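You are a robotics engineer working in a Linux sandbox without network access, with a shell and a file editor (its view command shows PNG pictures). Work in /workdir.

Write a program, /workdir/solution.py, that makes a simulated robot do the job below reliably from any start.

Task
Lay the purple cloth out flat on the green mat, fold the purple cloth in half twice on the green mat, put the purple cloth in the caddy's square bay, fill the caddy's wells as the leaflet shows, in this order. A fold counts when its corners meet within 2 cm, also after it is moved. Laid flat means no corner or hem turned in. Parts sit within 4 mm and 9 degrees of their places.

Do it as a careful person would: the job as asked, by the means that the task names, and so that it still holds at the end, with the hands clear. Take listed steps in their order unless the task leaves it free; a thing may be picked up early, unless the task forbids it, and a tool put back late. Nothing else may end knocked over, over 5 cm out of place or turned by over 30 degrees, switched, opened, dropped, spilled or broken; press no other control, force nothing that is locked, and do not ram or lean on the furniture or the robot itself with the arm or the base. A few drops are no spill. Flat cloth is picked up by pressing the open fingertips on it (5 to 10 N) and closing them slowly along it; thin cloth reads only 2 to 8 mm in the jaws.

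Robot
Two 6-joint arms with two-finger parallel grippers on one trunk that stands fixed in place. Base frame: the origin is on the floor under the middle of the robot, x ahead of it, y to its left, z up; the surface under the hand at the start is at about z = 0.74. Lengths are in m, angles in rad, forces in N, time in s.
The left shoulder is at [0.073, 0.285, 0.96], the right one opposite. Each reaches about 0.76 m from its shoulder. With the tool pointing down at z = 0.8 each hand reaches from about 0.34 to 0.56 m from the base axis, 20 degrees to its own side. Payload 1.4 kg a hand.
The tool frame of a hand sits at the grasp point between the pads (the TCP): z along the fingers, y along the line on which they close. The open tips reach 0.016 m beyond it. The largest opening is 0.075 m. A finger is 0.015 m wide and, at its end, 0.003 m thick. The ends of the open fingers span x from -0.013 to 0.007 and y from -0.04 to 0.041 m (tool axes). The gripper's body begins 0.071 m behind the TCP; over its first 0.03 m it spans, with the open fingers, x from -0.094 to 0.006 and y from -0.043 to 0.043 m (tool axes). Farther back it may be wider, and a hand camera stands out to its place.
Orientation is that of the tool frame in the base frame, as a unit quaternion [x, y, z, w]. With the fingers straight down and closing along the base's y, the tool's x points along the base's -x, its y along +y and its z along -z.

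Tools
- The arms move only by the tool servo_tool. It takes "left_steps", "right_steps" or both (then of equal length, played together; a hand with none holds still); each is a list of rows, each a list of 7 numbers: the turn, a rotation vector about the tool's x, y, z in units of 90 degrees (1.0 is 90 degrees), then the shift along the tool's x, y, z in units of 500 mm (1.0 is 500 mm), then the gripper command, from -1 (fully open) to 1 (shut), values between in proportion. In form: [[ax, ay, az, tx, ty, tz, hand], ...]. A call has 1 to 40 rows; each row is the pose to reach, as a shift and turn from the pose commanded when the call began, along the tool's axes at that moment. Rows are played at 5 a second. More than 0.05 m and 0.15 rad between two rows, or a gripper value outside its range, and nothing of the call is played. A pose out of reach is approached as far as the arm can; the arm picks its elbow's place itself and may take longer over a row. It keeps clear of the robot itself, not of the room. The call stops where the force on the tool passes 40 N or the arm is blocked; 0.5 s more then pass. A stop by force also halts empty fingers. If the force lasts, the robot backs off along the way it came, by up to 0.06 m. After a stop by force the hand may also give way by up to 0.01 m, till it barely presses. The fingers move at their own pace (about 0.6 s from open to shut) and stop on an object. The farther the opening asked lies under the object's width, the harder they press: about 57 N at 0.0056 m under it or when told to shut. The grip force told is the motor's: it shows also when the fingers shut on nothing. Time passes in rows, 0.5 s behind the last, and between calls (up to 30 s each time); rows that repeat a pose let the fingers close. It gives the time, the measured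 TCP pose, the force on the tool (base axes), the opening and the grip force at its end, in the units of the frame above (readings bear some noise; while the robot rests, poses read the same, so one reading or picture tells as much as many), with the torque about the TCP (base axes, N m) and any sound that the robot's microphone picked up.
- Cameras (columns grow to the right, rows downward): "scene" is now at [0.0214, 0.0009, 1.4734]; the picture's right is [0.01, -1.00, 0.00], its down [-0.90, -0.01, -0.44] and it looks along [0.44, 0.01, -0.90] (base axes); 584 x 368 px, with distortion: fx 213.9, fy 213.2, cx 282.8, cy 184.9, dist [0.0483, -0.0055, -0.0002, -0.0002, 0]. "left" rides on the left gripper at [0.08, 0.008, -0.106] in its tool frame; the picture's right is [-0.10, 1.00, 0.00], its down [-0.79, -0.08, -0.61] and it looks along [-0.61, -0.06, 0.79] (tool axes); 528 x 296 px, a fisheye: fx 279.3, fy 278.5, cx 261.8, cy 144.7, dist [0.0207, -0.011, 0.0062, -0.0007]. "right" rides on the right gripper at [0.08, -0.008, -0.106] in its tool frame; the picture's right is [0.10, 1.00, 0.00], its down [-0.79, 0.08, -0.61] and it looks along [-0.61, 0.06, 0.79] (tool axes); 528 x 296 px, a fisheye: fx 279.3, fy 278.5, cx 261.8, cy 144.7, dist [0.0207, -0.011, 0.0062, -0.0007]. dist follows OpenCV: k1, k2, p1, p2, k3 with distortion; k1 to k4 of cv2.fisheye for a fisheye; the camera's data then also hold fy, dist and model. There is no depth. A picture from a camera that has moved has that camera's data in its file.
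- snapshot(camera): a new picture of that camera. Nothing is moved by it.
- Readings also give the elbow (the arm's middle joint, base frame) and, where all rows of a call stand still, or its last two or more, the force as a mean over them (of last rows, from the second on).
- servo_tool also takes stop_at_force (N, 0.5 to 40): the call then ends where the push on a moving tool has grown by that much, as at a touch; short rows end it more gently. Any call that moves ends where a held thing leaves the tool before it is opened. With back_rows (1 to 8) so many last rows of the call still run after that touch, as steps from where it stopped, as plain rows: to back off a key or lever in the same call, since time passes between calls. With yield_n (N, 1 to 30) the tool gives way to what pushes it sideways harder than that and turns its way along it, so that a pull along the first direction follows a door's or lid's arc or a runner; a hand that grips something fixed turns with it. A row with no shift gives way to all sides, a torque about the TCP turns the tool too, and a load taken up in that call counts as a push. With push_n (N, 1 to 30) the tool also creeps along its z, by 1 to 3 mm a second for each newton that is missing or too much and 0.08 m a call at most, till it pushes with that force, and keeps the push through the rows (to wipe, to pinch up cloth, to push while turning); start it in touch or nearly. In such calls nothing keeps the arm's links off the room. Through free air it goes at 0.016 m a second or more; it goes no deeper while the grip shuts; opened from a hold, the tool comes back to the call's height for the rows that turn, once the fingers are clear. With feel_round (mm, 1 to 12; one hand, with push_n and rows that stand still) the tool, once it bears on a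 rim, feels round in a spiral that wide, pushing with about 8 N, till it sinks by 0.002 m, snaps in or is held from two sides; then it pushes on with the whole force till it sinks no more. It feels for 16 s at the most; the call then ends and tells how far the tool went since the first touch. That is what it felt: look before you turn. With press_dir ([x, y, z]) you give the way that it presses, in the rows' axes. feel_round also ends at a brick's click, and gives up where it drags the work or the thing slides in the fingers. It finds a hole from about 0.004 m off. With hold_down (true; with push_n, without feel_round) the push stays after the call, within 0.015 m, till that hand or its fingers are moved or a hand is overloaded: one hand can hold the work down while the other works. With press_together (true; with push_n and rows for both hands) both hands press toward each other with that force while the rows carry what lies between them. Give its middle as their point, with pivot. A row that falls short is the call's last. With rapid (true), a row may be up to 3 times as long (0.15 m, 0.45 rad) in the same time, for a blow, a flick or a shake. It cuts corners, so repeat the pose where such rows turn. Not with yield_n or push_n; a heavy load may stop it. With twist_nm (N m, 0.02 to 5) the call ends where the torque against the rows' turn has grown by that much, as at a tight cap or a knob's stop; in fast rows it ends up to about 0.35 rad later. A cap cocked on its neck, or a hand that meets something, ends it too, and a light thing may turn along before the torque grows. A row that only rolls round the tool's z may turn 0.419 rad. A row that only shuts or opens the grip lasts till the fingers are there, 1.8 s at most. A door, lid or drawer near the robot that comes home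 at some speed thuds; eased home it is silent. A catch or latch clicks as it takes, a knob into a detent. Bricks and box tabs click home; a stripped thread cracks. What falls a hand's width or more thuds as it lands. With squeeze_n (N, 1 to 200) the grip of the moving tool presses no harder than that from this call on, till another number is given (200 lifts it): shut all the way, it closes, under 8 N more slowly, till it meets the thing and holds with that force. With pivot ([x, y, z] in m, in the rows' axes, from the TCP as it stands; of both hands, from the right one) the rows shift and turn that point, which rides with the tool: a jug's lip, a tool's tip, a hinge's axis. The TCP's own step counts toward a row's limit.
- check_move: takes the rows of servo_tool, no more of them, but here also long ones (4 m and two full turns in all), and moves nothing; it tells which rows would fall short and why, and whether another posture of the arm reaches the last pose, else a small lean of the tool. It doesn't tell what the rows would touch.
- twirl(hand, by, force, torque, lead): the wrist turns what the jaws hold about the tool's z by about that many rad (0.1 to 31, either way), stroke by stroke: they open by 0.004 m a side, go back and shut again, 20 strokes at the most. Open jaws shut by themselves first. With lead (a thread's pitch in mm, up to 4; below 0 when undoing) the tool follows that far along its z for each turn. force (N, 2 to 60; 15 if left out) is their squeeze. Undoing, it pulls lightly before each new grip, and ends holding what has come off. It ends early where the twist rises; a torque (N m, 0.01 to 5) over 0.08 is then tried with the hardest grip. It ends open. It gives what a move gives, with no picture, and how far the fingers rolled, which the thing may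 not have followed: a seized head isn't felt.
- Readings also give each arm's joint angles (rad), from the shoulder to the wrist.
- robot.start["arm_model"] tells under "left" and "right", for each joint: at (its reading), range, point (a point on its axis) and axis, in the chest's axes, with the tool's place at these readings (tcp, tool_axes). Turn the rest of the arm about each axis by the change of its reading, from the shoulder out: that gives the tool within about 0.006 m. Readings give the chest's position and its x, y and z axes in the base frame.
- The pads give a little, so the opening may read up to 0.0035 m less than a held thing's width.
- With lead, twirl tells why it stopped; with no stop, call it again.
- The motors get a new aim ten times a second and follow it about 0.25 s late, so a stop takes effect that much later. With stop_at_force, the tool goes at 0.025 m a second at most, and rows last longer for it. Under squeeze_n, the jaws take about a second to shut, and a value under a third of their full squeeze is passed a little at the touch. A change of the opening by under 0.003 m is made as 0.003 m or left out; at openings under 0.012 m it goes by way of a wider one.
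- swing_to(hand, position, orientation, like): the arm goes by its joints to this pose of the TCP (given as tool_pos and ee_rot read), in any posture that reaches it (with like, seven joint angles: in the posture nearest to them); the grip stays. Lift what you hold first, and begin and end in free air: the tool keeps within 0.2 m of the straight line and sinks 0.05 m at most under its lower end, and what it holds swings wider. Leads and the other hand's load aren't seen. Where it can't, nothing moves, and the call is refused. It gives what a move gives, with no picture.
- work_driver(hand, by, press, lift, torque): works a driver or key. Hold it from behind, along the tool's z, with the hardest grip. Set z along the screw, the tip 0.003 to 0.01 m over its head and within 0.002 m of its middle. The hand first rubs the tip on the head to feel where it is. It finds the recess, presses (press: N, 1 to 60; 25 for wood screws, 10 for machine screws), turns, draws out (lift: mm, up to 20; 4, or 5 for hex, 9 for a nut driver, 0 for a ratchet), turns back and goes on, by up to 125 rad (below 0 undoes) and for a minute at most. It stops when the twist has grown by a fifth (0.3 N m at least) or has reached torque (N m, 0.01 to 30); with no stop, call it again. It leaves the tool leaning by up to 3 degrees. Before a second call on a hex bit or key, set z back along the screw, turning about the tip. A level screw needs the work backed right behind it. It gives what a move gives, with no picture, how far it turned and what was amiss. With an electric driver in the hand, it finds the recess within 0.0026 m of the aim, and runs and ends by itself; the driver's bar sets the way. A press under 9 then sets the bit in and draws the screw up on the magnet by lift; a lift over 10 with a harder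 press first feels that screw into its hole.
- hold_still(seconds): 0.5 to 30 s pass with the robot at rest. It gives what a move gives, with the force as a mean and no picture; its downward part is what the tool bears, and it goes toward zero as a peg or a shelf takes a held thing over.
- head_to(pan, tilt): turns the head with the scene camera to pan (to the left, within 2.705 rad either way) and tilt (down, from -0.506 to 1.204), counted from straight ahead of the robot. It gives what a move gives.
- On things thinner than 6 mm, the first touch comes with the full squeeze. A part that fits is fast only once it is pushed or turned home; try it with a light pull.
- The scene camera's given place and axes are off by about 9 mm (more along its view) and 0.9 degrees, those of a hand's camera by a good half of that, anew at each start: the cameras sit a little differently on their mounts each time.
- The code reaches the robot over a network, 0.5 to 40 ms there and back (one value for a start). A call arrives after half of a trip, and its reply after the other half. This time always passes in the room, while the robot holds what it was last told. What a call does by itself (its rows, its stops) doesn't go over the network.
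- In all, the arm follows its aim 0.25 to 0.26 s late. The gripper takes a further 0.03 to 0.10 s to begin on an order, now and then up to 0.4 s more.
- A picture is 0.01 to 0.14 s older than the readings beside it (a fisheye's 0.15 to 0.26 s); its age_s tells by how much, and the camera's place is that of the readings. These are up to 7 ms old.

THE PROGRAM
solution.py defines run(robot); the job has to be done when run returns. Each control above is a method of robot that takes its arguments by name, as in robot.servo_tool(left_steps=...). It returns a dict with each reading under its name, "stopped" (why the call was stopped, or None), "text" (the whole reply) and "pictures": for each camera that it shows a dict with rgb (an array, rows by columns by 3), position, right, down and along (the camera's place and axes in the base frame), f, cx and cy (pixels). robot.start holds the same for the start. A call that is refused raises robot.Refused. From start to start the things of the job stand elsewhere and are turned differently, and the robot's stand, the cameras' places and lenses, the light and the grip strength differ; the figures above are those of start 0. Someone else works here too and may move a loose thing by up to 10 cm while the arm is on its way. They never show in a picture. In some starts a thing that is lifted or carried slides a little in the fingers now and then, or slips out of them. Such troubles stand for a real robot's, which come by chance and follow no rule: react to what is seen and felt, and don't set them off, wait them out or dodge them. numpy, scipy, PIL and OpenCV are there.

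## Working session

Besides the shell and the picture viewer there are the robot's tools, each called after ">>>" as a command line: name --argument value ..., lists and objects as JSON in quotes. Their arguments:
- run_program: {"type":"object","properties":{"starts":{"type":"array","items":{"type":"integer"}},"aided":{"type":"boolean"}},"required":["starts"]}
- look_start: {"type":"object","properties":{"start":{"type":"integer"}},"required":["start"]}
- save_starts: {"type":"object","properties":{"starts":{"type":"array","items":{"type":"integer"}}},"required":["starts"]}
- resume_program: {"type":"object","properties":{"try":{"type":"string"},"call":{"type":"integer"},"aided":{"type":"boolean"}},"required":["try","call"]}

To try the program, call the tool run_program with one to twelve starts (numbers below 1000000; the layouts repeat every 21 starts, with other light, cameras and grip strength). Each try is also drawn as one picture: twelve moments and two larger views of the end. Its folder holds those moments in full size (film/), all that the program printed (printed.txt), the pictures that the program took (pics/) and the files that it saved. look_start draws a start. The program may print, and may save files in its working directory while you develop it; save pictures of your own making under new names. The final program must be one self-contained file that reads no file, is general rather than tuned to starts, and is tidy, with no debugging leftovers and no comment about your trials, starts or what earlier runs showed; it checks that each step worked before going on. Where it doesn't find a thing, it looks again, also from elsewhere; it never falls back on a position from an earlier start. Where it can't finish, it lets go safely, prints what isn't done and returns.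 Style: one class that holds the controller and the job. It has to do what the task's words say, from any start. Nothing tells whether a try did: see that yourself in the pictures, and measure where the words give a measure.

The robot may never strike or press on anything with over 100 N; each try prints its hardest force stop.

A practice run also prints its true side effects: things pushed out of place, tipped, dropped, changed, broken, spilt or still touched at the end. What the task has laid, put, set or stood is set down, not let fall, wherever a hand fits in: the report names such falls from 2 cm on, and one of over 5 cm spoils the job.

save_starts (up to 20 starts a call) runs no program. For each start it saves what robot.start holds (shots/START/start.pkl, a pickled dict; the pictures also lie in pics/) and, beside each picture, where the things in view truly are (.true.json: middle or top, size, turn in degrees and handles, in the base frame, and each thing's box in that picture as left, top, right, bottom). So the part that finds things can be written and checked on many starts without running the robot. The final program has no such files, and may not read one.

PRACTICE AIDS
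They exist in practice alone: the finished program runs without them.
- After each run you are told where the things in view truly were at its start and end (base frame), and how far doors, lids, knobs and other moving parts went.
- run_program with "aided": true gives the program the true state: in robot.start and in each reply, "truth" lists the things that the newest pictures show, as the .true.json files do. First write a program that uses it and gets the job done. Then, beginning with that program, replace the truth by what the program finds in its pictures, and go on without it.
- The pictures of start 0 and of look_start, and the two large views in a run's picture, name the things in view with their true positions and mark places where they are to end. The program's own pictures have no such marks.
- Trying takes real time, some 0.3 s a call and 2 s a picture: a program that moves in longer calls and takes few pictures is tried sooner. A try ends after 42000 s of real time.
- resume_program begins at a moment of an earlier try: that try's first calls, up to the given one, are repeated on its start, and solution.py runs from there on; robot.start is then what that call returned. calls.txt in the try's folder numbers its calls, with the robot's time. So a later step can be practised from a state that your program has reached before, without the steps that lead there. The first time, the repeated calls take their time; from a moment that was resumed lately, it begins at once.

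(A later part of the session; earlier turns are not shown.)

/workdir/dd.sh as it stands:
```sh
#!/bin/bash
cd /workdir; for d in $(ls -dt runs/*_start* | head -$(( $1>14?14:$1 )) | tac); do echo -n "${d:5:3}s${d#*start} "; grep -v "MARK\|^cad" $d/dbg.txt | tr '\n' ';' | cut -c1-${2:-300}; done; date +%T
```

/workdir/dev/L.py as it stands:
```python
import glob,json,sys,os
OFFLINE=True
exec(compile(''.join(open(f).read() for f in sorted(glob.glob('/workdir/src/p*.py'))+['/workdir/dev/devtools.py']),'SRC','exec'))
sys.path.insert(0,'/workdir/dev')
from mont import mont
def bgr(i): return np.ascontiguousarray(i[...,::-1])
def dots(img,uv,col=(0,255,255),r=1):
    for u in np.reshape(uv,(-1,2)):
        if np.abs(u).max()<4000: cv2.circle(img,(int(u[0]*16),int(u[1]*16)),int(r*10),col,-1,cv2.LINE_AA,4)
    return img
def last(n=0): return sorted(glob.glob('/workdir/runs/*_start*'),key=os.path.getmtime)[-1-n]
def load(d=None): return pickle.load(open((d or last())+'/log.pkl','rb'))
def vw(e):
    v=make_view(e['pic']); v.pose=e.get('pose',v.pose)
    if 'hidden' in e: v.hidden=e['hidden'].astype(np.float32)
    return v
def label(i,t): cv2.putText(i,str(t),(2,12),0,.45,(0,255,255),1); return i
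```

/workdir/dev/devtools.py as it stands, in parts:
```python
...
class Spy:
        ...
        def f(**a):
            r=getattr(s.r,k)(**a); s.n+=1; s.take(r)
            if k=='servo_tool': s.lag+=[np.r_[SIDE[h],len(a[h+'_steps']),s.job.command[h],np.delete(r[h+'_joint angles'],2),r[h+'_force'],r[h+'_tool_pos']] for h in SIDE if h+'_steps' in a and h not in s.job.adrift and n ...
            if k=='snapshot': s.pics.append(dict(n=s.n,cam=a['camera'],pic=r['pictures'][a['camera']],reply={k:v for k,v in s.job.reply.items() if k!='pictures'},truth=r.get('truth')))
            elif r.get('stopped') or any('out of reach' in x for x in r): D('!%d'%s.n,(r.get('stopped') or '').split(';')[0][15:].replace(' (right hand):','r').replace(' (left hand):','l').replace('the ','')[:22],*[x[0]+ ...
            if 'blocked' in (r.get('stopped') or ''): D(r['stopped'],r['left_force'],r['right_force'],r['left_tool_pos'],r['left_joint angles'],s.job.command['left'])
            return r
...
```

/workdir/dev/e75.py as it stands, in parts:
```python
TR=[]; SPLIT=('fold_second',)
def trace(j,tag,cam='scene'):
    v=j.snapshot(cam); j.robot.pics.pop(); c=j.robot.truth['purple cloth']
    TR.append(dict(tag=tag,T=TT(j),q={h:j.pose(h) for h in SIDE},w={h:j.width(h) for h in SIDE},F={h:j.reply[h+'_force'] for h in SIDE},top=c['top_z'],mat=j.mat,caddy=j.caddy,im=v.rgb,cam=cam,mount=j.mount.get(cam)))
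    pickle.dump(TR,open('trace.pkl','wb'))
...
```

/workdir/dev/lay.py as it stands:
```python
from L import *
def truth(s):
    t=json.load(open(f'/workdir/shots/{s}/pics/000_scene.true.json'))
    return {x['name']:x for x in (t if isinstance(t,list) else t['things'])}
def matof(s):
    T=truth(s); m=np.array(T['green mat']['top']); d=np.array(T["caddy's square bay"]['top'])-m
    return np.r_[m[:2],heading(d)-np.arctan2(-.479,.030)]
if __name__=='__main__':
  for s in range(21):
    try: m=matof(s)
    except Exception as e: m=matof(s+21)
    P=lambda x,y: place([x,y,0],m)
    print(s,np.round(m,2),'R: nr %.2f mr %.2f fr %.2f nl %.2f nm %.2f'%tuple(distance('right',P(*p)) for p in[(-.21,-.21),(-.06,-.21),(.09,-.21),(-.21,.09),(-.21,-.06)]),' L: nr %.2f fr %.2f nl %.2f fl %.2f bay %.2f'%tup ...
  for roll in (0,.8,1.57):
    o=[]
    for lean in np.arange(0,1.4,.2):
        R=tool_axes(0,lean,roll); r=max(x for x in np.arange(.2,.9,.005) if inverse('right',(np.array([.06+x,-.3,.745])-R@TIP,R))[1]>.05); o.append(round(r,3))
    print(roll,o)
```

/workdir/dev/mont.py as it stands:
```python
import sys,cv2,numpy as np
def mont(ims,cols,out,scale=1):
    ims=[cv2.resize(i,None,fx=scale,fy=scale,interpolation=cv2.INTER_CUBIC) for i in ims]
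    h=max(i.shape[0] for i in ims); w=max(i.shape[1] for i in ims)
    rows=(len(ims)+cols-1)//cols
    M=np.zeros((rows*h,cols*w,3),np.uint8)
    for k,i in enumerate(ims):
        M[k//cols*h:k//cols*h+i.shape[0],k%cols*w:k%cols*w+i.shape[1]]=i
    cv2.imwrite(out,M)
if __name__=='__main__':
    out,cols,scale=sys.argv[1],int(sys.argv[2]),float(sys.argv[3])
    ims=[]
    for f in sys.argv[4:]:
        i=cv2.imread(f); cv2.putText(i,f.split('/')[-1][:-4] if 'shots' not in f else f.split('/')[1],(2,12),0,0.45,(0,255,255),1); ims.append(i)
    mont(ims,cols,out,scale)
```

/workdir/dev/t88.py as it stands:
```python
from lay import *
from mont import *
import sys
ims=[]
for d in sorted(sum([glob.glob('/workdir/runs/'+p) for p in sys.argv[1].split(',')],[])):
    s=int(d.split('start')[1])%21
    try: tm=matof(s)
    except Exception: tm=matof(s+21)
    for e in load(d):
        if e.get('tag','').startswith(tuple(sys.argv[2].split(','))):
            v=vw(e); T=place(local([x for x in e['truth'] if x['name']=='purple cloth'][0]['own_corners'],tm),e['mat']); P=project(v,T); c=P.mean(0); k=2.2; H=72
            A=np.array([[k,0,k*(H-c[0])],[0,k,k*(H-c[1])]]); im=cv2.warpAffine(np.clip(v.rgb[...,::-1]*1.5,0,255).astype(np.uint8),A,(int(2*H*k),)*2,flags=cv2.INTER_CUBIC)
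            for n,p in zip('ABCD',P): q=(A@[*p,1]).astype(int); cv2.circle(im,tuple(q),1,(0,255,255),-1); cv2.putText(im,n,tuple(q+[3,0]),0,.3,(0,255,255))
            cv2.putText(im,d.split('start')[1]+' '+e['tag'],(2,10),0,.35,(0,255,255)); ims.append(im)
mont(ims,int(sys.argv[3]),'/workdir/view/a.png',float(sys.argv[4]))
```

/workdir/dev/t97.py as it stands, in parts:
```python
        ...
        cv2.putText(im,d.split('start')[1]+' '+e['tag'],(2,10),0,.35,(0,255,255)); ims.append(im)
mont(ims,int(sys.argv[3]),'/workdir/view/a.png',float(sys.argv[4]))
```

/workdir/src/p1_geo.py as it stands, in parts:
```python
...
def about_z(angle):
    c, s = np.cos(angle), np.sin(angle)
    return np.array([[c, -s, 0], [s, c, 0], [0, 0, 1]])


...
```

>>> run_program --starts '[251,223,231,253,255,258,260,262,264,266,268,271]' --aided true

```text
start 251: the program ran to its end; ended at 281 s after 196 calls; force stops 0; side effects: none; picture: runs/204_start251/film.png
truly, at the start (base frame, m): purple cloth middle [0.516, -0.191, 0.749], its own corners [[0.617, -0.229, 0.762], [0.333, -0.183, 0.766], [0.389, -0.181, 0.748], [0.674, -0.124, 0.743]], 43% lying open; green mat top [0.511, 0.104, 0.741], turned -79.0 degrees; caddy's square bay top [0.631, -0.36, 0.745], turned -79.0 degrees; wax tin middle [0.493, -0.434, 0.76], turned -71.0 degrees; chrome paste tin middle [0.487, -0.528, 0.76], turned -114.0 degrees; alloy polish bottle middle [0.471, -0.35, 0.782], turned 72.0 degrees; touch-up paint bottle middle [0.429, -0.458, 0.77], turned 133.0 degrees; visor spray bottle middle [0.402, -0.535, 0.785], turned 51.0 degrees; saddle soap bottle middle [0.359, -0.311, 0.78], turned 93.0 degrees; spoke brush middle [0.479, -0.603, 0.777], turned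 114.0 degrees
truly, at the end (base frame, m):

start 223: the program ran to its end; ended at 279 s after 190 calls; force stops 0; side effects: none; picture: runs/204_start223/film.png
truly, at the start (base frame, m): purple cloth middle [0.466, -0.228, 0.749], its own corners [[0.565, -0.271, 0.762], [0.284, -0.21, 0.766], [0.341, -0.211, 0.748], [0.628, -0.17, 0.744]], 42% lying open; green mat top [0.499, 0.062, 0.741], turned -82.0 degrees; caddy's square bay top [0.593, -0.408, 0.745], turned -82.0 degrees; wax tin middle [0.367, -0.499, 0.76], turned 136.0 degrees; chrome paste tin middle [0.439, -0.627, 0.76], turned 69.0 degrees; alloy polish bottle middle [0.345, -0.366, 0.782], turned -81.0 degrees; touch-up paint bottle middle [0.451, -0.516, 0.77], turned -21.0 degrees; visor spray bottle middle [0.41, -0.563, 0.785], turned -87.0 degrees; saddle soap bottle middle [0.43, -0.404, 0.78], turned 171.0 degrees; spoke brush middle [0.334, -0.569, 0.777], turned 102.0 degrees; caddy middle [0.601, -0.469, 0.755], turned -82.0 degrees
truly, at the end (base frame, m):

start 231: the program ran to its end; ended at 290 s after 199 calls; force stops 0; side effects: none; picture: runs/204_start231/film.png
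truly, at the start (base frame, m): purple cloth middle [0.394, -0.103, 0.749], its own corners [[0.497, -0.137, 0.762], [0.211, -0.103, 0.766], [0.267, -0.099, 0.748], [0.549, -0.03, 0.743]], 43% lying open; green mat top [0.376, 0.191, 0.741], turned -77.0 degrees; caddy's square bay top [0.517, -0.268, 0.745], turned -77.0 degrees; wax tin middle [0.315, -0.39, 0.76], turned 96.0 degrees; chrome paste tin middle [0.383, -0.455, 0.76], turned -109.0 degrees; alloy polish bottle middle [0.378, -0.337, 0.782], turned -143.0 degrees; touch-up paint bottle middle [0.245, -0.412, 0.77], turned -130.0 degrees; visor spray bottle middle [0.303, -0.475, 0.785], turned 6.0 degrees; saddle soap bottle middle [0.279, -0.33, 0.78], turned 141.0 degrees; spoke brush middle [0.24, -0.201, 0.777], turned -31.0 degrees
truly, at the end (base frame, m):

start 253: the program ran to its end; ended at 288 s after 194 calls; force stops 0; side effects: none; picture: runs/204_start253/film.png
truly, at the start (base frame, m): purple cloth middle [0.424, -0.208, 0.749], its own corners [[0.522, -0.254, 0.762], [0.242, -0.185, 0.766], [0.299, -0.187, 0.748], [0.587, -0.154, 0.743]], 43% lying open; green mat top [0.443, 0.086, 0.741], turned -84.0 degrees; caddy's square bay top [0.526, -0.386, 0.745], turned -84.0 degrees; wax tin middle [0.265, -0.42, 0.76], turned 27.0 degrees; chrome paste tin middle [0.364, -0.424, 0.76], turned 151.0 degrees; alloy polish bottle middle [0.278, -0.541, 0.782], turned 158.0 degrees; touch-up paint bottle middle [0.348, -0.5, 0.77], turned -160.0 degrees; visor spray bottle middle [0.312, -0.651, 0.785], turned 32.0 degrees; saddle soap bottle middle [0.374, -0.335, 0.78], turned 28.0 degrees; spoke brush middle [0.405, -0.608, 0.777], turned 71.0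 degrees; caddy middle [0.532, -0.446, 0.755], turned -84.0 degrees
truly, at the end (base frame, m):

start 255: the program ran to its end; ended at 308 s after 205 calls; force stops 0; side effects: none; picture: runs/204_start255/film.png
truly, at the start (base frame, m): purple cloth middle [0.547, 0.027, 0.749], its own corners [[0.631, -0.041, 0.762], [0.375, 0.091, 0.766], [0.43, 0.075, 0.748], [0.718, 0.041, 0.743]], 43% lying open; green mat top [0.633, 0.309, 0.741], turned -97.0 degrees; caddy's square bay top [0.605, -0.17, 0.745], turned -97.0 degrees; wax tin middle [0.457, -0.186, 0.76], turned -97.0 degrees; chrome paste tin middle [0.376, -0.358, 0.76], turned -109.0 degrees; alloy polish bottle middle [0.419, -0.284, 0.782], turned -168.0 degrees; touch-up paint bottle middle [0.451, -0.083, 0.77], turned -45.0 degrees; visor spray bottle middle [0.367, -0.117, 0.785], turned 2.0 degrees; saddle soap bottle middle [0.354, -0.186, 0.78], turned 33.0 degrees; spoke brush middle [0.329, -0.271, 0.777], turned 82.0 degrees; caddy middle [0.598, -0.231, 0.755], turned -97.0 degrees
truly, at the end (base frame, m):

start 258: the program ran to its end; ended at 289 s after 192 calls; force stops 0; side effects: none; picture: runs/204_start258/film.png
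truly, at the start (base frame, m): purple cloth middle [0.402, -0.211, 0.749], its own corners [[0.491, -0.272, 0.762], [0.225, -0.161, 0.766], [0.281, -0.172, 0.748], [0.571, -0.183, 0.743]], 43% lying open; green mat top [0.465, 0.076, 0.741], turned -92.0 degrees; caddy's square bay top [0.475, -0.403, 0.745], turned -92.0 degrees; wax tin middle [0.285, -0.437, 0.76], turned 117.0 degrees; chrome paste tin middle [0.298, -0.593, 0.76], turned 167.0 degrees; alloy polish bottle middle [0.216, -0.639, 0.782], turned -40.0 degrees; touch-up paint bottle middle [0.237, -0.309, 0.77], turned 69.0 degrees; visor spray bottle middle [0.25, -0.529, 0.785], turned 114.0 degrees; saddle soap bottle middle [0.312, -0.524, 0.78], turned -96.0 degrees; spoke brush middle [0.217, -0.38, 0.777], turned -76.0 degrees; caddy middle [0.473, -0.464, 0.755], turned -92.0 degrees
truly, at the end (base frame, m):

start 260: the program ran to its end; ended at 294 s after 201 calls; force stops 0; side effects: none; picture: runs/204_start260/film.png
truly, at the start (base frame, m): purple cloth middle [0.429, 0.107, 0.749], its own corners [[0.517, 0.046, 0.762], [0.253, 0.159, 0.766], [0.308, 0.148, 0.748], [0.598, 0.133, 0.743]], 43% lying open; green mat top [0.495, 0.394, 0.741], turned -93.0 degrees; caddy's square bay top [0.5, -0.085, 0.745], turned -93.0 degrees; wax tin middle [0.306, -0.125, 0.76], turned 164.0 degrees; chrome paste tin middle [0.352, -0.001, 0.76], turned 111.0 degrees; alloy polish bottle middle [0.244, -0.031, 0.782], turned 36.0 degrees; touch-up paint bottle middle [0.243, -0.194, 0.77], turned -21.0 degrees; visor spray bottle middle [0.348, -0.193, 0.785], turned 21.0 degrees; saddle soap bottle middle [0.261, -0.256, 0.78], turned -136.0 degrees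; spoke brush middle [0.338, -0.313, 0.777], turned -81.0 degrees; caddy middle [0.496, -0.146, 0.755], turned -93.0 degrees
truly, at the end (base frame, m):

start 262: the program ran to its end; ended at 291 s after 202 calls; force stops 0; side effects: none; picture: runs/204_start262/film.png
truly, at the start (base frame, m): purple cloth middle [0.482, 0.069, 0.749], its own corners [[0.571, 0.008, 0.762], [0.306, 0.12, 0.766], [0.362, 0.109, 0.748], [0.652, 0.096, 0.743]], 43% lying open; green mat top [0.548, 0.356, 0.741], turned -93.0 degrees; caddy's square bay top [0.554, -0.123, 0.745], turned -93.0 degrees; wax tin middle [0.314, -0.125, 0.76], turned -27.0 degrees; chrome paste tin middle [0.35, -0.248, 0.76], turned -39.0 degrees; alloy polish bottle middle [0.312, -0.05, 0.782], turned 32.0 degrees; touch-up paint bottle middle [0.354, -0.328, 0.77], turned 153.0 degrees; visor spray bottle middle [0.404, -0.327, 0.785], turned -62.0 degrees; saddle soap bottle middle [0.417, -0.05, 0.78], turned 150.0 degrees; spoke brush middle [0.394, -0.154, 0.777], turned 117.0 degrees; caddy middle [0.551, -0.184, 0.755], turned -93.0 degrees
truly, at the end (base frame, m):

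start 264: the program ran to its end; ended at 268 s after 189 calls; force stops 0; side effects: none; picture: runs/204_start264/film.png
truly, at the start (base frame, m): purple cloth middle [0.425, -0.22, 0.749], its own corners [[0.515, -0.279, 0.762], [0.247, -0.174, 0.766], [0.303, -0.184, 0.748], [0.593, -0.188, 0.743]], 43% lying open; green mat top [0.481, 0.069, 0.741], turned -91.0 degrees; caddy's square bay top [0.502, -0.41, 0.745], turned -91.0 degrees; wax tin middle [0.354, -0.432, 0.76], turned -89.0 degrees; chrome paste tin middle [0.328, -0.62, 0.76], turned 100.0 degrees; alloy polish bottle middle [0.352, -0.337, 0.782], turned -26.0 degrees; touch-up paint bottle middle [0.353, -0.501, 0.77], turned -58.0 degrees; visor spray bottle middle [0.258, -0.597, 0.785], turned 107.0 degrees; saddle soap bottle middle [0.259, -0.447, 0.78], turned 88.0 degrees; spoke brush middle [0.245, -0.385, 0.777], turned -16.0 degrees; caddy middle [0.501, -0.471, 0.755], turned -91.0 degrees
truly, at the end (base frame, m):

start 266: the program ran to its end; ended at 290 s after 206 calls; force stops 0; side effects: none; picture: runs/204_start266/film.png
truly, at the start (base frame, m): purple cloth middle [0.511, 0.047, 0.749], its own corners [[0.604, -0.008, 0.762], [0.332, 0.086, 0.766], [0.388, 0.079, 0.748], [0.678, 0.085, 0.743]], 43% lying open; green mat top [0.557, 0.338, 0.741], turned -89.0 degrees; caddy's square bay top [0.596, -0.14, 0.745], turned -89.0 degrees; wax tin middle [0.418, -0.08, 0.76], turned -17.0 degrees; chrome paste tin middle [0.442, -0.241, 0.76], turned 85.0 degrees; alloy polish bottle middle [0.447, -0.323, 0.782], turned -72.0 degrees; touch-up paint bottle middle [0.341, -0.212, 0.77], turned 87.0 degrees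; visor spray bottle middle [0.353, -0.359, 0.785], turned 80.0 degrees; saddle soap bottle middle [0.401, -0.165, 0.78], turned -20.0 degrees; spoke brush middle [0.331, -0.023, 0.777], turned 53.0 degrees
truly, at the end (base frame, m):

start 268: the program ran to its end; ended at 278 s after 196 calls; force stops 0; side effects: none; picture: runs/204_start268/film.png
truly, at the start (base frame, m): purple cloth middle [0.491, -0.181, 0.749], its own corners [[0.589, -0.226, 0.762], [0.309, -0.16, 0.766], [0.366, -0.162, 0.748], [0.654, -0.126, 0.743]], 43% lying open; green mat top [0.507, 0.113, 0.741], turned -83.0 degrees; caddy's square bay top [0.595, -0.359, 0.745], turned -83.0 degrees; wax tin middle [0.443, -0.525, 0.76], turned 32.0 degrees; chrome paste tin middle [0.366, -0.461, 0.76], turned -83.0 degrees; alloy polish bottle middle [0.317, -0.226, 0.782], turned -176.0 degrees; touch-up paint bottle middle [0.447, -0.423, 0.77], turned -144.0 degrees; visor spray bottle middle [0.449, -0.604, 0.785], turned -143.0 degrees; saddle soap bottle middle [0.365, -0.397, 0.78], turned 143.0 degrees; spoke brush middle [0.441, -0.335, 0.777], turned 30.0 degrees
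truly, at the end (base frame, m):

start 271: the program ran to its end; ended at 337 s after 224 calls; force stops 0; side effects: none; picture: runs/204_start271/film.png
truly, at the start (base frame, m): purple cloth middle [0.477, 0.059, 0.749], its own corners [[0.584, 0.065, 0.762], [0.306, -0.009, 0.766], [0.357, 0.016, 0.748], [0.594, 0.184, 0.743]], 43% lying open; green mat top [0.352, 0.326, 0.741], turned -55.0 degrees; caddy's square bay top [0.651, -0.049, 0.745], turned -55.0 degrees; wax tin middle [0.549, -0.165, 0.76], turned -64.0 degrees; chrome paste tin middle [0.569, -0.356, 0.76], turned 127.0 degrees; alloy polish bottle middle [0.506, -0.255, 0.782], turned -2.0 degrees; touch-up paint bottle middle [0.423, -0.13, 0.77], turned 67.0 degrees; visor spray bottle middle [0.578, -0.227, 0.785], turned 84.0 degrees; saddle soap bottle middle [0.474, -0.201, 0.78], turned 53.0 degrees; spoke brush middle [0.474, -0.079, 0.777], turned 132.0 degrees
truly, at the end (base frame, m):
```

```bash
cd /workdir; ./dd.sh 12 260
```

```text
204s262 @75 open 1.0 s296;w2.9/2.6;h17;@111 A4/11 B-2/7;w4.3;tow151(-22 -147)3deg;@166 A4/10 B-3/8 D16/10 M19;w8.6;r-0.5;@196 A5/2 B1/8 D16/0 M17;C(-73 72) 0.778;
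204s264 @75 open 0.99 s283;w6.9/2.5;h10;@106 A0/12 B2/8;w7.1;@153 A4/18 B2/8 D0/7 M18;w7.8;r-0.2;@183 A1/18 B5/6 D2/6 M18;C(-74 62) 0.779;
204s253 @82 open 1.0 s296;w7.3/5.0;h3;@112 A-1/8 B5/4;w4.2;@156 A5/5 B4/1 D2/-7 M12;w8.1;r-0.2;@188 A5/7 B6/2 D12/-11 M19;C(-67 77) 0.781;
204s251 !53 3l held thing left too;@78 open 1.0 s298;w7.0/2.8;h6;@110 A6/11 B0/2;w3.6;@157 A5/7 B0/3 D-11/-9 M23;w7.0;r-0.5;@190 A-2/5 B2/2 D-19/-12 M25;C(-56 81) 0.778;
204s260 WRONG alloy (-5 -255) U;WRONG touch (-26 166) U;@77 open 0.99 s283;w2.4/2.4;h20;@109 A6/15 B3/11;w6.8;tow156(-21 -146)3deg;@165 A9/14 B5/9 D7/5 M17;w7.8;r-0.5;@195 A0/17 B5/14 D-9/1 M19;C(-69 70) 0.782;
204s268 @76 open 1.0 s296;w2.4/4.0;h14;@105 A2/17 B3/14;w4.0;tow40(-4 -32)2deg;@160 A-5/7 B6/10 D-2/1 M12;w8.8;r-0.3;@190 A-9/-3 B8/9 D-11/-13 M29;C(-63 68) 0.781;
204s266 @75 open 1.0 s292;w7.4/2.3;h7;@108 A2/15 B4/11;w4.3;tow160(-22 -164)6deg;@163 A5/16 B2/11 D1/15 M17;w9.0;r-0.5;@200 A-2/15 B3/13 D0/15 M15;C(-77 55) 0.781;
204s231 @76 open 1.0 s283;w2.2/3.1;h9;@106 A-2/16 B5/11;w7.1;tow56(1 -48)-1deg;@162 A4/7 B2/-3 D2/-4 M11;w8.4;r-0.3;@193 A12/14 B7/0 D20/-3 M20;C(-65 74) 0.786;
204s255 @76 open 1.0 s292;w2.9/4.2;h17;@109 A3/12 B5/9;w4.8;tow141(-20 -134)1deg;@164 A5/13 B3/10 D3/11 M14;w7.7;r-0.5;@199 A-4/-2 B6/11 D-2/-3 M16;C(-86 61) 0.78;
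204s223 @75 open 1.0 s293;w2.3/4.6;h12;@105 A-9/11 B1/6;w8.2;@152 A-12/-2 B3/5 D5/-10 M19;w8.0;r-0.4;@184 A-10/2 B3/2 D5/-13 M21;C(-50 86) 0.793;
204s258 @76 open 1.0 s285;w2.5/2.3;h8;@107 A-3/6 B-2/1;w6.0;@154 A-1/14 B-2/1 D-6/-6 M21;w7.9;r-0.2;@186 A7/13 B1/1 D3/-6 M19;C(-67 73) 0.786;
204s271 @79 open 0.99 s282;w3.2;@98 open 0.96 s285 NOTFLAT;w2.3/2.8;h16;@129 A0/17 B6/13;w4.4;tow178(-29 -166)0deg;@185 A-4/12 B5/13 D14/9 M18;w7.6;r-0.5;@218 A-15/1 B6/7 D-4/2 M22;C(-62 82) 0.781;
07:14:41
```

```bash
cd /workdir/dev && cat > t98.py <<'E'
from lay import *
import sys,collections
S=collections.defaultdict(list); V='-v' in sys.argv
for d in sum([sorted(glob.glob('/workdir/runs/'+p)) for p in sys.argv[1].split(',')],[]):
    try: TR=pickle.load(open(d+'/trace.pkl','rb'))
    except Exception: continue
    G={}
    for e in TR: G[e['tag']+('2' if e['tag']=='sur' and 'sur' in G else '')]=e
    if 'sur2' not in G: continue
    F=about_z(G['pre1']['mat'][2]); rel=lambda e:(1e3*(e['T']-e['T'][2])@F)[[0,1,3],:2].ravel()
    if np.abs(rel(G['sur'])).max()>45: print('skip',d[-3:]); continue
    tip=lambda e,h='left':(1e3*(e['q'][h][0]-e['T'][2])@F)
    seq=[t for t in('pre1','bit1','lift','fold0','fold1','fold2','fold3','fold4','fold5','setfold','opnfold','outfold','sur','pre2','bit2','stow','setstow','opnstow','outstow','sur2') if t in G]
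    for a,b in zip(seq,seq[1:]): S[b].append(np.r_[rel(G[b])-rel(G[a]),rel(G[b]),tip(G[b])])
print('step: dA dB dD | A B D | tip')
for k,v in S.items():
    v=np.array(v); f=lambda i:'%d±%d'%(round(v[:,i].mean()),round(v[:,i].std()))
    print(k,*[f(i)+'/'+f(i+1)+(' |' if i in(4,10) else '') for i in range(0,12,2)],*([f(i) for i in(12,13,14)] if 'fold' in k else []))
E
python3 t98.py '204_*'
```

```text
step: dA dB dD | A B D | tip
bit1 10±7/19±17 0±1/-2±2 18±4/14±9 | 19±18/-268±15 3±3/6±4 26±15/-286±8 |
lift -7±7/97±11 0±0/0±0 1±14/85±15 | 12±16/-172±16 3±3/6±4 27±18/-201±19 |
fold0 3±6/68±10 0±1/-1±1 5±8/63±6 | 14±13/-104±16 3±3/6±4 32±21/-138±22 | 64±8 -128±6 133±2
fold1 -8±4/65±9 0±0/0±0 -10±5/68±12 | 7±11/-39±10 3±3/6±4 22±19/-70±27 | 54±5 -70±5 97±2
fold2 -14±7/33±6 0±0/0±0 -18±6/40±7 | -8±13/-6±6 3±3/6±5 4±14/-30±23 | 37±3 -31±5 53±2
fold3 6±6/10±5 0±0/0±1 8±7/17±7 | -2±9/4±5 3±3/6±4 11±13/-13±19 | 48±2 -17±5 26±2
fold4 9±6/6±3 1±1/0±1 12±3/7±2 | 7±7/10±6 3±3/6±4 23±13/-6±18 | 60±2 -15±6 18±2
setfold 1±3/0±1 0±1/0±0 0±2/-1±1 | 8±8/10±6 3±3/6±5 23±13/-6±19 | 60±1 -16±6 19±2
opnfold -4±3/0±1 -1±1/0±0 -14±15/6±14 | 4±6/10±5 3±3/6±5 9±9/-1±9 | 61±2 -17±6 21±1
outfold -2±2/0±0 0±0/0±0 -6±7/3±10 | 2±6/10±5 2±3/6±5 3±7/2±8 | 61±4 19±6 39±2
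sur 0±0/0±0 0±0/0±0 0±0/0±0 | 2±6/10±5 2±3/6±5 3±7/2±8 |
pre2 0±0/0±0 0±0/0±0 0±0/0±0 | 2±6/10±5 2±3/6±5 3±7/2±8 |
bit2 -1±2/-1±1 0±0/0±0 -4±2/-2±2 | 0±6/9±5 2±3/7±5 -1±7/-1±9 |
stow -1±5/-2±6 2±1/0±3 2±9/-3±5 | -1±7/7±7 4±2/6±4 1±10/-3±8 |
setstow 0±1/0±0 0±1/0±1 0±1/0±1 | -1±8/7±7 4±2/6±5 1±11/-4±8 |
opnstow 0±0/0±0 0±0/0±1 0±1/1±1 | -1±7/8±7 4±2/6±5 1±11/-3±8 |
outstow 0±0/0±0 0±0/0±0 0±0/0±0 | -1±7/7±7 4±2/6±5 1±11/-3±8 |
sur2 0±0/0±0 0±0/0±0 0±0/0±0 | -1±7/7±7 4±2/6±5 1±11/-3±8 |
```

```bash
cd /workdir/dev && cat > t99.py <<'E'
from lay import *
from mont import *
import sys
ims=[]; x0,y0,x1,y1=map(int,sys.argv[5].split(',')) if len(sys.argv)>5 else (110,0,420,240)
for d in sum([sorted(glob.glob('/workdir/runs/'+p)) for p in sys.argv[1].split(',')],[]):
    G={e['tag']:e for e in pickle.load(open(d+'/trace.pkl','rb'))}
    for t in sys.argv[2].split(','):
        e=G[t]; im=np.clip(e['im'][y0:y1,x0:x1,::-1]*1.4,0,255).astype(np.uint8).copy(); r=1e3*(e['T'][3]-e['T'][2])@about_z(e['mat'][2])
        cv2.putText(im,d.split('start')[1]+' '+t+' D%d/%d/%d'%tuple(r),(2,y1-y0-4),0,.45,(0,255,255)); ims.append(im)
mont(ims,int(sys.argv[3]),'/workdir/view/a.png',float(sys.argv[4]))
E
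python3 t99.py '204_start2[2-5]?,204_start26[02]' bit1,lift,fold4 6 .72
```

```text
(no output)
```

View /workdir/view/a.png

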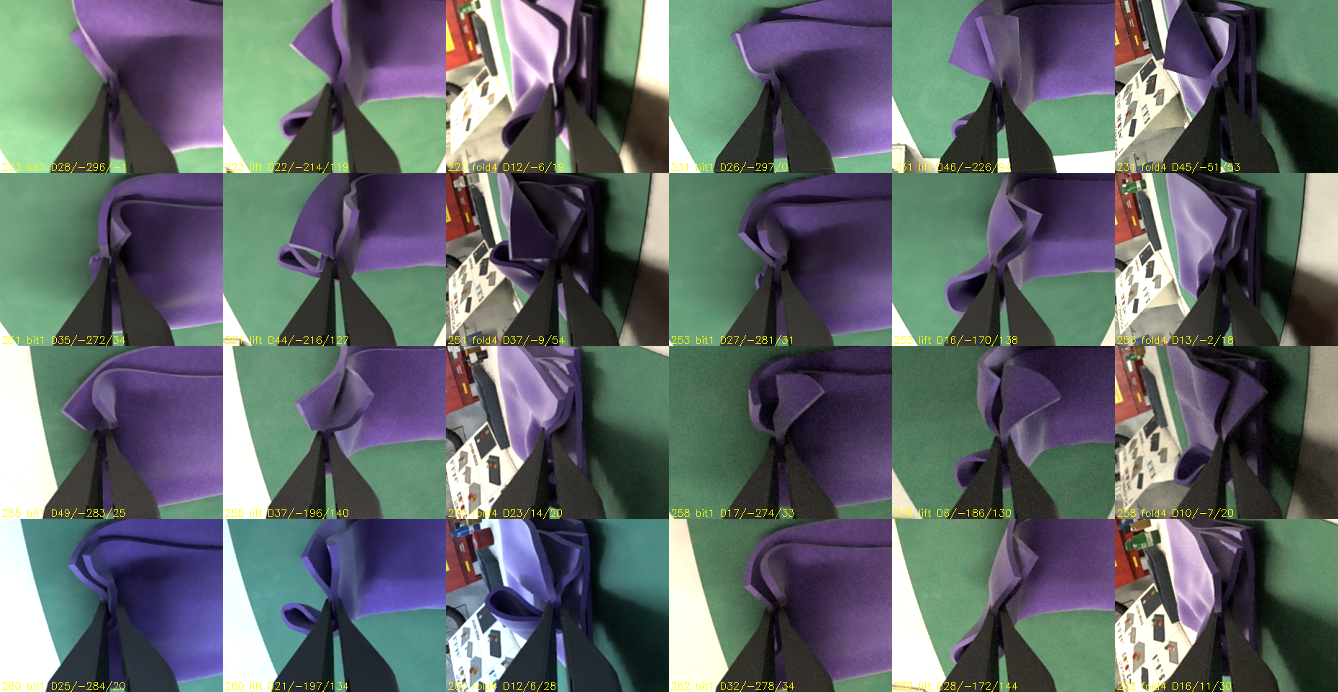

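```bash
cd /workdir/dev && cat e70.py; grep -n "^def \|^class " ../src/p2_vis.py ../src/p1_geo.py | sed 's/.*def //' | tr '\n' ' '; grep -n "def make_view" -A32 ../src/p2_vis.py | cut -d- -f2- | cut -c1-170; grep -n "def cloth_shape" -A62 ../src/p2_vis.py | cut -d- -f2- | cut -c1-170; cat lay.py; grep -l "def closeup\|XK" ../runs/1[89]*/solution.py | cut -d/ -f3 | cut -d_ -f1 | uniq | tr '\n' ' '
```

```text
def closeups(j,h,tag):
    j.snapshot('scene'); T=TT(j); c=T.mean(0); eye,lens=j.mount[h]; j.rise(h)
    for az,slant,away in ((0,0,.17),(2.36,.5,.19),(2.36,.9,.2),(-.78,.6,.19)):
        d=-(np.sin(slant)*towards(j.mat[2]+az)+np.cos(slant)*UP); best=None
        for roll,v in product(np.arange(0,6.28,.2),(-.35,-.2,-.05)):
            s=unit(lens@[0,v,1]); ax=turn(roll*d)@Rotation.align_vectors([d],[s])[0].as_matrix(); tip=c-ax@(eye+away*s-TIP)
            m=inverse(h,(tip-ax@TIP,ax))[1]
            if tip[2]>.79 and min(j.clearance((tip,ax),.075))>.02 and (best is None or m>best[0]): best=m,(tip,ax)
        if best and best[0]>.05:
            j.rise(h); j.swing({h:best[1]},{h:.075}); keep(j,j.look(h),'XU%s%.1f'%(tag,slant))
    j.park(h)
hook('stow',before=lambda j,s: closeups(j,'left','m'),after=lambda j,r,s: closeups(j,'right','b'))
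half_level(core, strength): make_view(picture): project(view, points, pose=None): rays(view, pixels): on_plane(view, pixels, z): sample(image, pixels, outside=0): grid(frame, xs, ys, z): image_normals(view, points, directions, pose=None): find_edges(view, pixels, normals, reach, kind): match_edges(view, edges, reach, pose=None): mat_edges(frame): caddy_edges(frame, eye, seated=()): finger_edges(opening): hand_mask(view, mount, opening): fit_edges(view, pose_for, edges_for, spread, reaches, blur=0.4, start=0.0): search_edges(view, pose_for, edges_for, spread, reaches, rings): cloth_shape(view, frame, xs, ys, z): hem_shadow(view, a, b): cloth_near(view, point, half=0.08): corner_near(view, point, outward, within=0.035): outer_corner(view, point, facing, side): edge_near(view, point, inward): corner_at(corner, z): cloth_box(shape, yaw): caddy_guess(view, mat): part_radius(part, share): edge_field(view, blur): part_misfit(view, part, feet, axis): part_guesses(views, part, spots, headings): part_mask(view, part, pose): part_edges(part, eye): fit_part(view, part, pose, spread, reach=0.005): turn(vector): turn_of(matrix): about_x(angle): about_y(angle): about_z(angle): unit(vector): wrap(angle, period=2 * np.pi): heading(vector): towards(angle): at_height(point, z): place(points, frame): local(points, frame): hem_frame(corners): hem_spot(hand, offset, facing): towing_track(start, trailing, end, oversteer): tool_axes(facing, lean=0.0, roll=0.0): jaw_axes(closing, tilt=0.0, lean=0.0, flipped=False): holding_pose(foot, height, facing, lean): between(start, end, share): stride(start, end, length, angle): gap_to_robot(pose): arm_base(hand): bearing(hand, point): distance(hand, point): better_flipped(hand, *stations): forward(hand, q): inverse(hand, pose): true_pose(hand, q, errors,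 slopes=False): camera_on_tool(hand, shift): compose(outer, inner): nudged(pose, change): outline(corners, step, closed=True, trim=0.0): hand_points(opening): gap_to_box(points, low, high): gap_to_part(points, part, pose): lying_axes(angle): spot_under(part, pose): arm_points(hand, q): 11:def make_view(picture):
    """A picture with its lens, its pose and colour measures that do not depend on the light."""
    image = cv2.GaussianBlur(picture["rgb"].astype(np.float32), (0, 0), 0.8)
    logs, value = np.log(image + 6), image.mean(2)
    red, blue = logs[..., 0] - logs[..., 1], logs[..., 2] - logs[..., 1]
    fisheye, palest = picture["model"] == "fisheye", image.min(2) >= np.percentile(image.min(2), 98.5)
    cast = np.clip([np.median(red[palest]), np.median(blue[palest])], *np.multiply((-1, 1), 0.1 if fisheye else 0.5))
    grey = (np.abs(red - cast[0]) < 0.25) & (np.abs(blue - cast[1]) < 0.3)
    white = grey & (value >= np.percentile(value[grey], 92)) if grey.any() else ~grey
    red, blue = red - np.median(red[white]), blue - np.median(blue[white])
    colour = image / np.median(image[white], 0)
    axes = Rotation.from_matrix(np.c_[picture["right"], picture["down"], picture["along"]]).as_matrix()
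    return SimpleNamespace(
        rgb=picture["rgb"], pose=(np.array(picture["position"], float), axes),
        focal=np.array([picture["f"], picture["fy"]]), centre=np.array([picture["cx"], picture["cy"]]),
        lens=np.array(picture["dist"]), fisheye=fisheye,
        red=red, blue=blue, value=value / np.median(value[white]), colour=colour,
        green=((red < -0.25) & (blue < -0.02) & (blue > red)).astype(np.float32),
        purple=half_level((red > 0.1) & (blue > 0.28) & (blue > red), colour @ np.float32([-0.5, -0.5, 1])),
        hidden=np.zeros(value.shape, np.float32))


def project(view, points, pose=None):
    eye, axes = pose or view.pose
    seen, k = (np.asarray(points, float) - eye) @ axes, view.lens
    if view.fisheye:
        radius = np.hypot(seen[..., 0], seen[..., 1]) + 1e-12
        angle = np.arctan2(radius, seen[..., 2])
        a2 = np.minimum(angle ** 2, 2.2)
        flat = seen[..., :2] * (angle * (1 + a2 * (k[0] + a2 * (k[1] + a2 * (k[2] + a2 * k[3])))) / radius)[..., None]
    else:
        x, y = np.moveaxis(seen[..., :2] / np.maximum(seen[..., 2:], 1e-3), -1, 0)
        r2 = np.minimum(x * x + y * y, 5)
209:def cloth_shape(view, frame, xs, ys, z):
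    """The cloth's outline, area and corners within a patch of the table, or None."""
    points, step = grid(frame, xs, ys, z), xs[1] - xs[0]
    pixels = project(view, points)
    hidden = sample(view.hidden, pixels, 1) > 0
    hidden[[0, -1]] = hidden[:, [0, -1]] = True
    mask = ((sample(view.purple, pixels) > 0.5) & ~hidden).astype(np.uint8)
    contours = cv2.findContours(mask, cv2.RETR_EXTERNAL, cv2.CHAIN_APPROX_NONE)[0]
    contour = max(contours, key=cv2.contourArea, default=None)
    if contour is None or cv2.contourArea(contour) * step ** 2 < 0.0004:
        return None
    mask = cv2.drawContours(np.zeros(mask.shape, np.float32), [contour], -1, 1, -1)
    columns, rows = contour[:, 0].T
    disc = cv2.getStructuringElement(cv2.MORPH_ELLIPSE, (2 * round(0.016 / step) + 1,) * 2).astype(np.float32)
    share = cv2.filter2D(mask, -1, disc / disc.sum())[rows, columns]
    inside = cv2.filter2D(mask[..., None] * points, -1, disc / disc.sum())[rows, columns] / share[:, None]
    free = cv2.distanceTransform((~hidden).astype(np.uint8), cv2.DIST_L2, 3)[rows, columns] * step > 0.008
    edge, corners = points[rows, columns], []
    for i in np.argsort(share):
        near = np.linalg.norm(edge - edge[i], axis=1) < 0.022
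        if share[i] > 0.49:
            break
        if free[i] and share[i] <= share[near].min():
            corners.append(Corner(edge[i], unit(at_height(edge[i] - inside[i], 0)), share[i], view.pose[0]))
        free &= ~near
    return SimpleNamespace(edge=edge, corners=corners, area=mask.sum() * step ** 2,
                           middle=points[mask > 0].mean(0), view=view)


def hem_shadow(view, a, b):
    """How clearly a step in brightness, as at a hem that lies on top, runs over the cloth from a to b."""
    share, across = np.linspace(0.1, 0.9, 30)[:, None], unit(np.cross(UP, b - a))
    offsets = np.arange(-0.012, 0.013, 0.004)
    lines = np.array([a + share * (b - a) + (first + share * (last - first) + 4 * bow * share * (1 - share)) * across
                      for first in offsets for last in offsets for bow in offsets])
    pixels = [project(view, lines + offset * across) for offset in (-0.009, -0.003, 0.003, 0.009)]
    steps = np.diff([np.log(sample(view.value, spot) + 0.02) for spot in pixels], axis=0)
    step = np.clip((steps[1] - (steps[0] + steps[2]) / 2) / 0.12, -1, 1)
    inside = cv2.erode(view.purple, np.ones((3, 3), np.uint8))
    return np.abs((step * sample(inside, pixels[0]) * sample(inside, pixels[3])).mean(1)).max()


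def cloth_near(view, point, half=0.08):
    steps = np.arange(-half, half, 0.001)
    shape = cloth_shape(view, (point[0], point[1], 0), steps, steps, point[2])
    if shape is None:
        raise Trouble("the cloth is not where it was expected")
    return shape


def corner_near(view, point, outward, within=0.035):
    """The cloth's corner that points `outward` close to `point`."""
    costs = [(np.linalg.norm(corner.point - point) + 0.3 * corner.share, corner)
             for corner in cloth_near(view, point).corners
             if corner.outward @ outward > 0.6 and np.linalg.norm(corner.point - point) < within]
    if not costs:
        raise Trouble("a corner of the cloth is not where it was expected")
    return min(costs, key=lambda entry: entry[0])[1]


def outer_corner(view, point, facing, side):
    """The near corner, on this side, of a box round all the layers that end close to `point`."""
    for half in (0.06, 0.04):
from L import *
def truth(s):
    t=json.load(open(f'/workdir/shots/{s}/pics/000_scene.true.json'))
    return {x['name']:x for x in (t if isinstance(t,list) else t['things'])}
def matof(s):
    T=truth(s); m=np.array(T['green mat']['top']); d=np.array(T["caddy's square bay"]['top'])-m
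    return np.r_[m[:2],heading(d)-np.arctan2(-.479,.030)]
if __name__=='__main__':
  for s in range(21):
    try: m=matof(s)
    except Exception as e: m=matof(s+21)
    P=lambda x,y: place([x,y,0],m)
    print(s,np.round(m,2),'R: nr %.2f mr %.2f fr %.2f nl %.2f nm %.2f'%tuple(distance('right',P(*p)) for p in[(-.21,-.21),(-.06,-.21),(.09,-.21),(-.21,.09),(-.21,-.06)]),' L: nr %.2f fr %.2f nl %.2f fl %.2f bay %.2f'%tuple(distance('left',P(*p)) for p in[(-.21,-.21),(.09,-.21),(-.21,.09),(.09,.09),(.03,-.479)]),'Rbay %.2f'%distance('right',P(.03,-.479)), 'nl x %.2f'%P(-.21,.09)[0])
  for roll in (0,.8,1.57):
    o=[]
    for lean in np.arange(0,1.4,.2):
        R=tool_axes(0,lean,roll); r=max(x for x in np.arange(.2,.9,.005) if inverse('right',(np.array([.06+x,-.3,.745])-R@TIP,R))[1]>.05); o.append(round(r,3))
    print(roll,o)
195 196 
```

```bash
cd /workdir/dev && python3 t88.py '195_*,196_*' XU 5 .8
```

```text
(no output)
```

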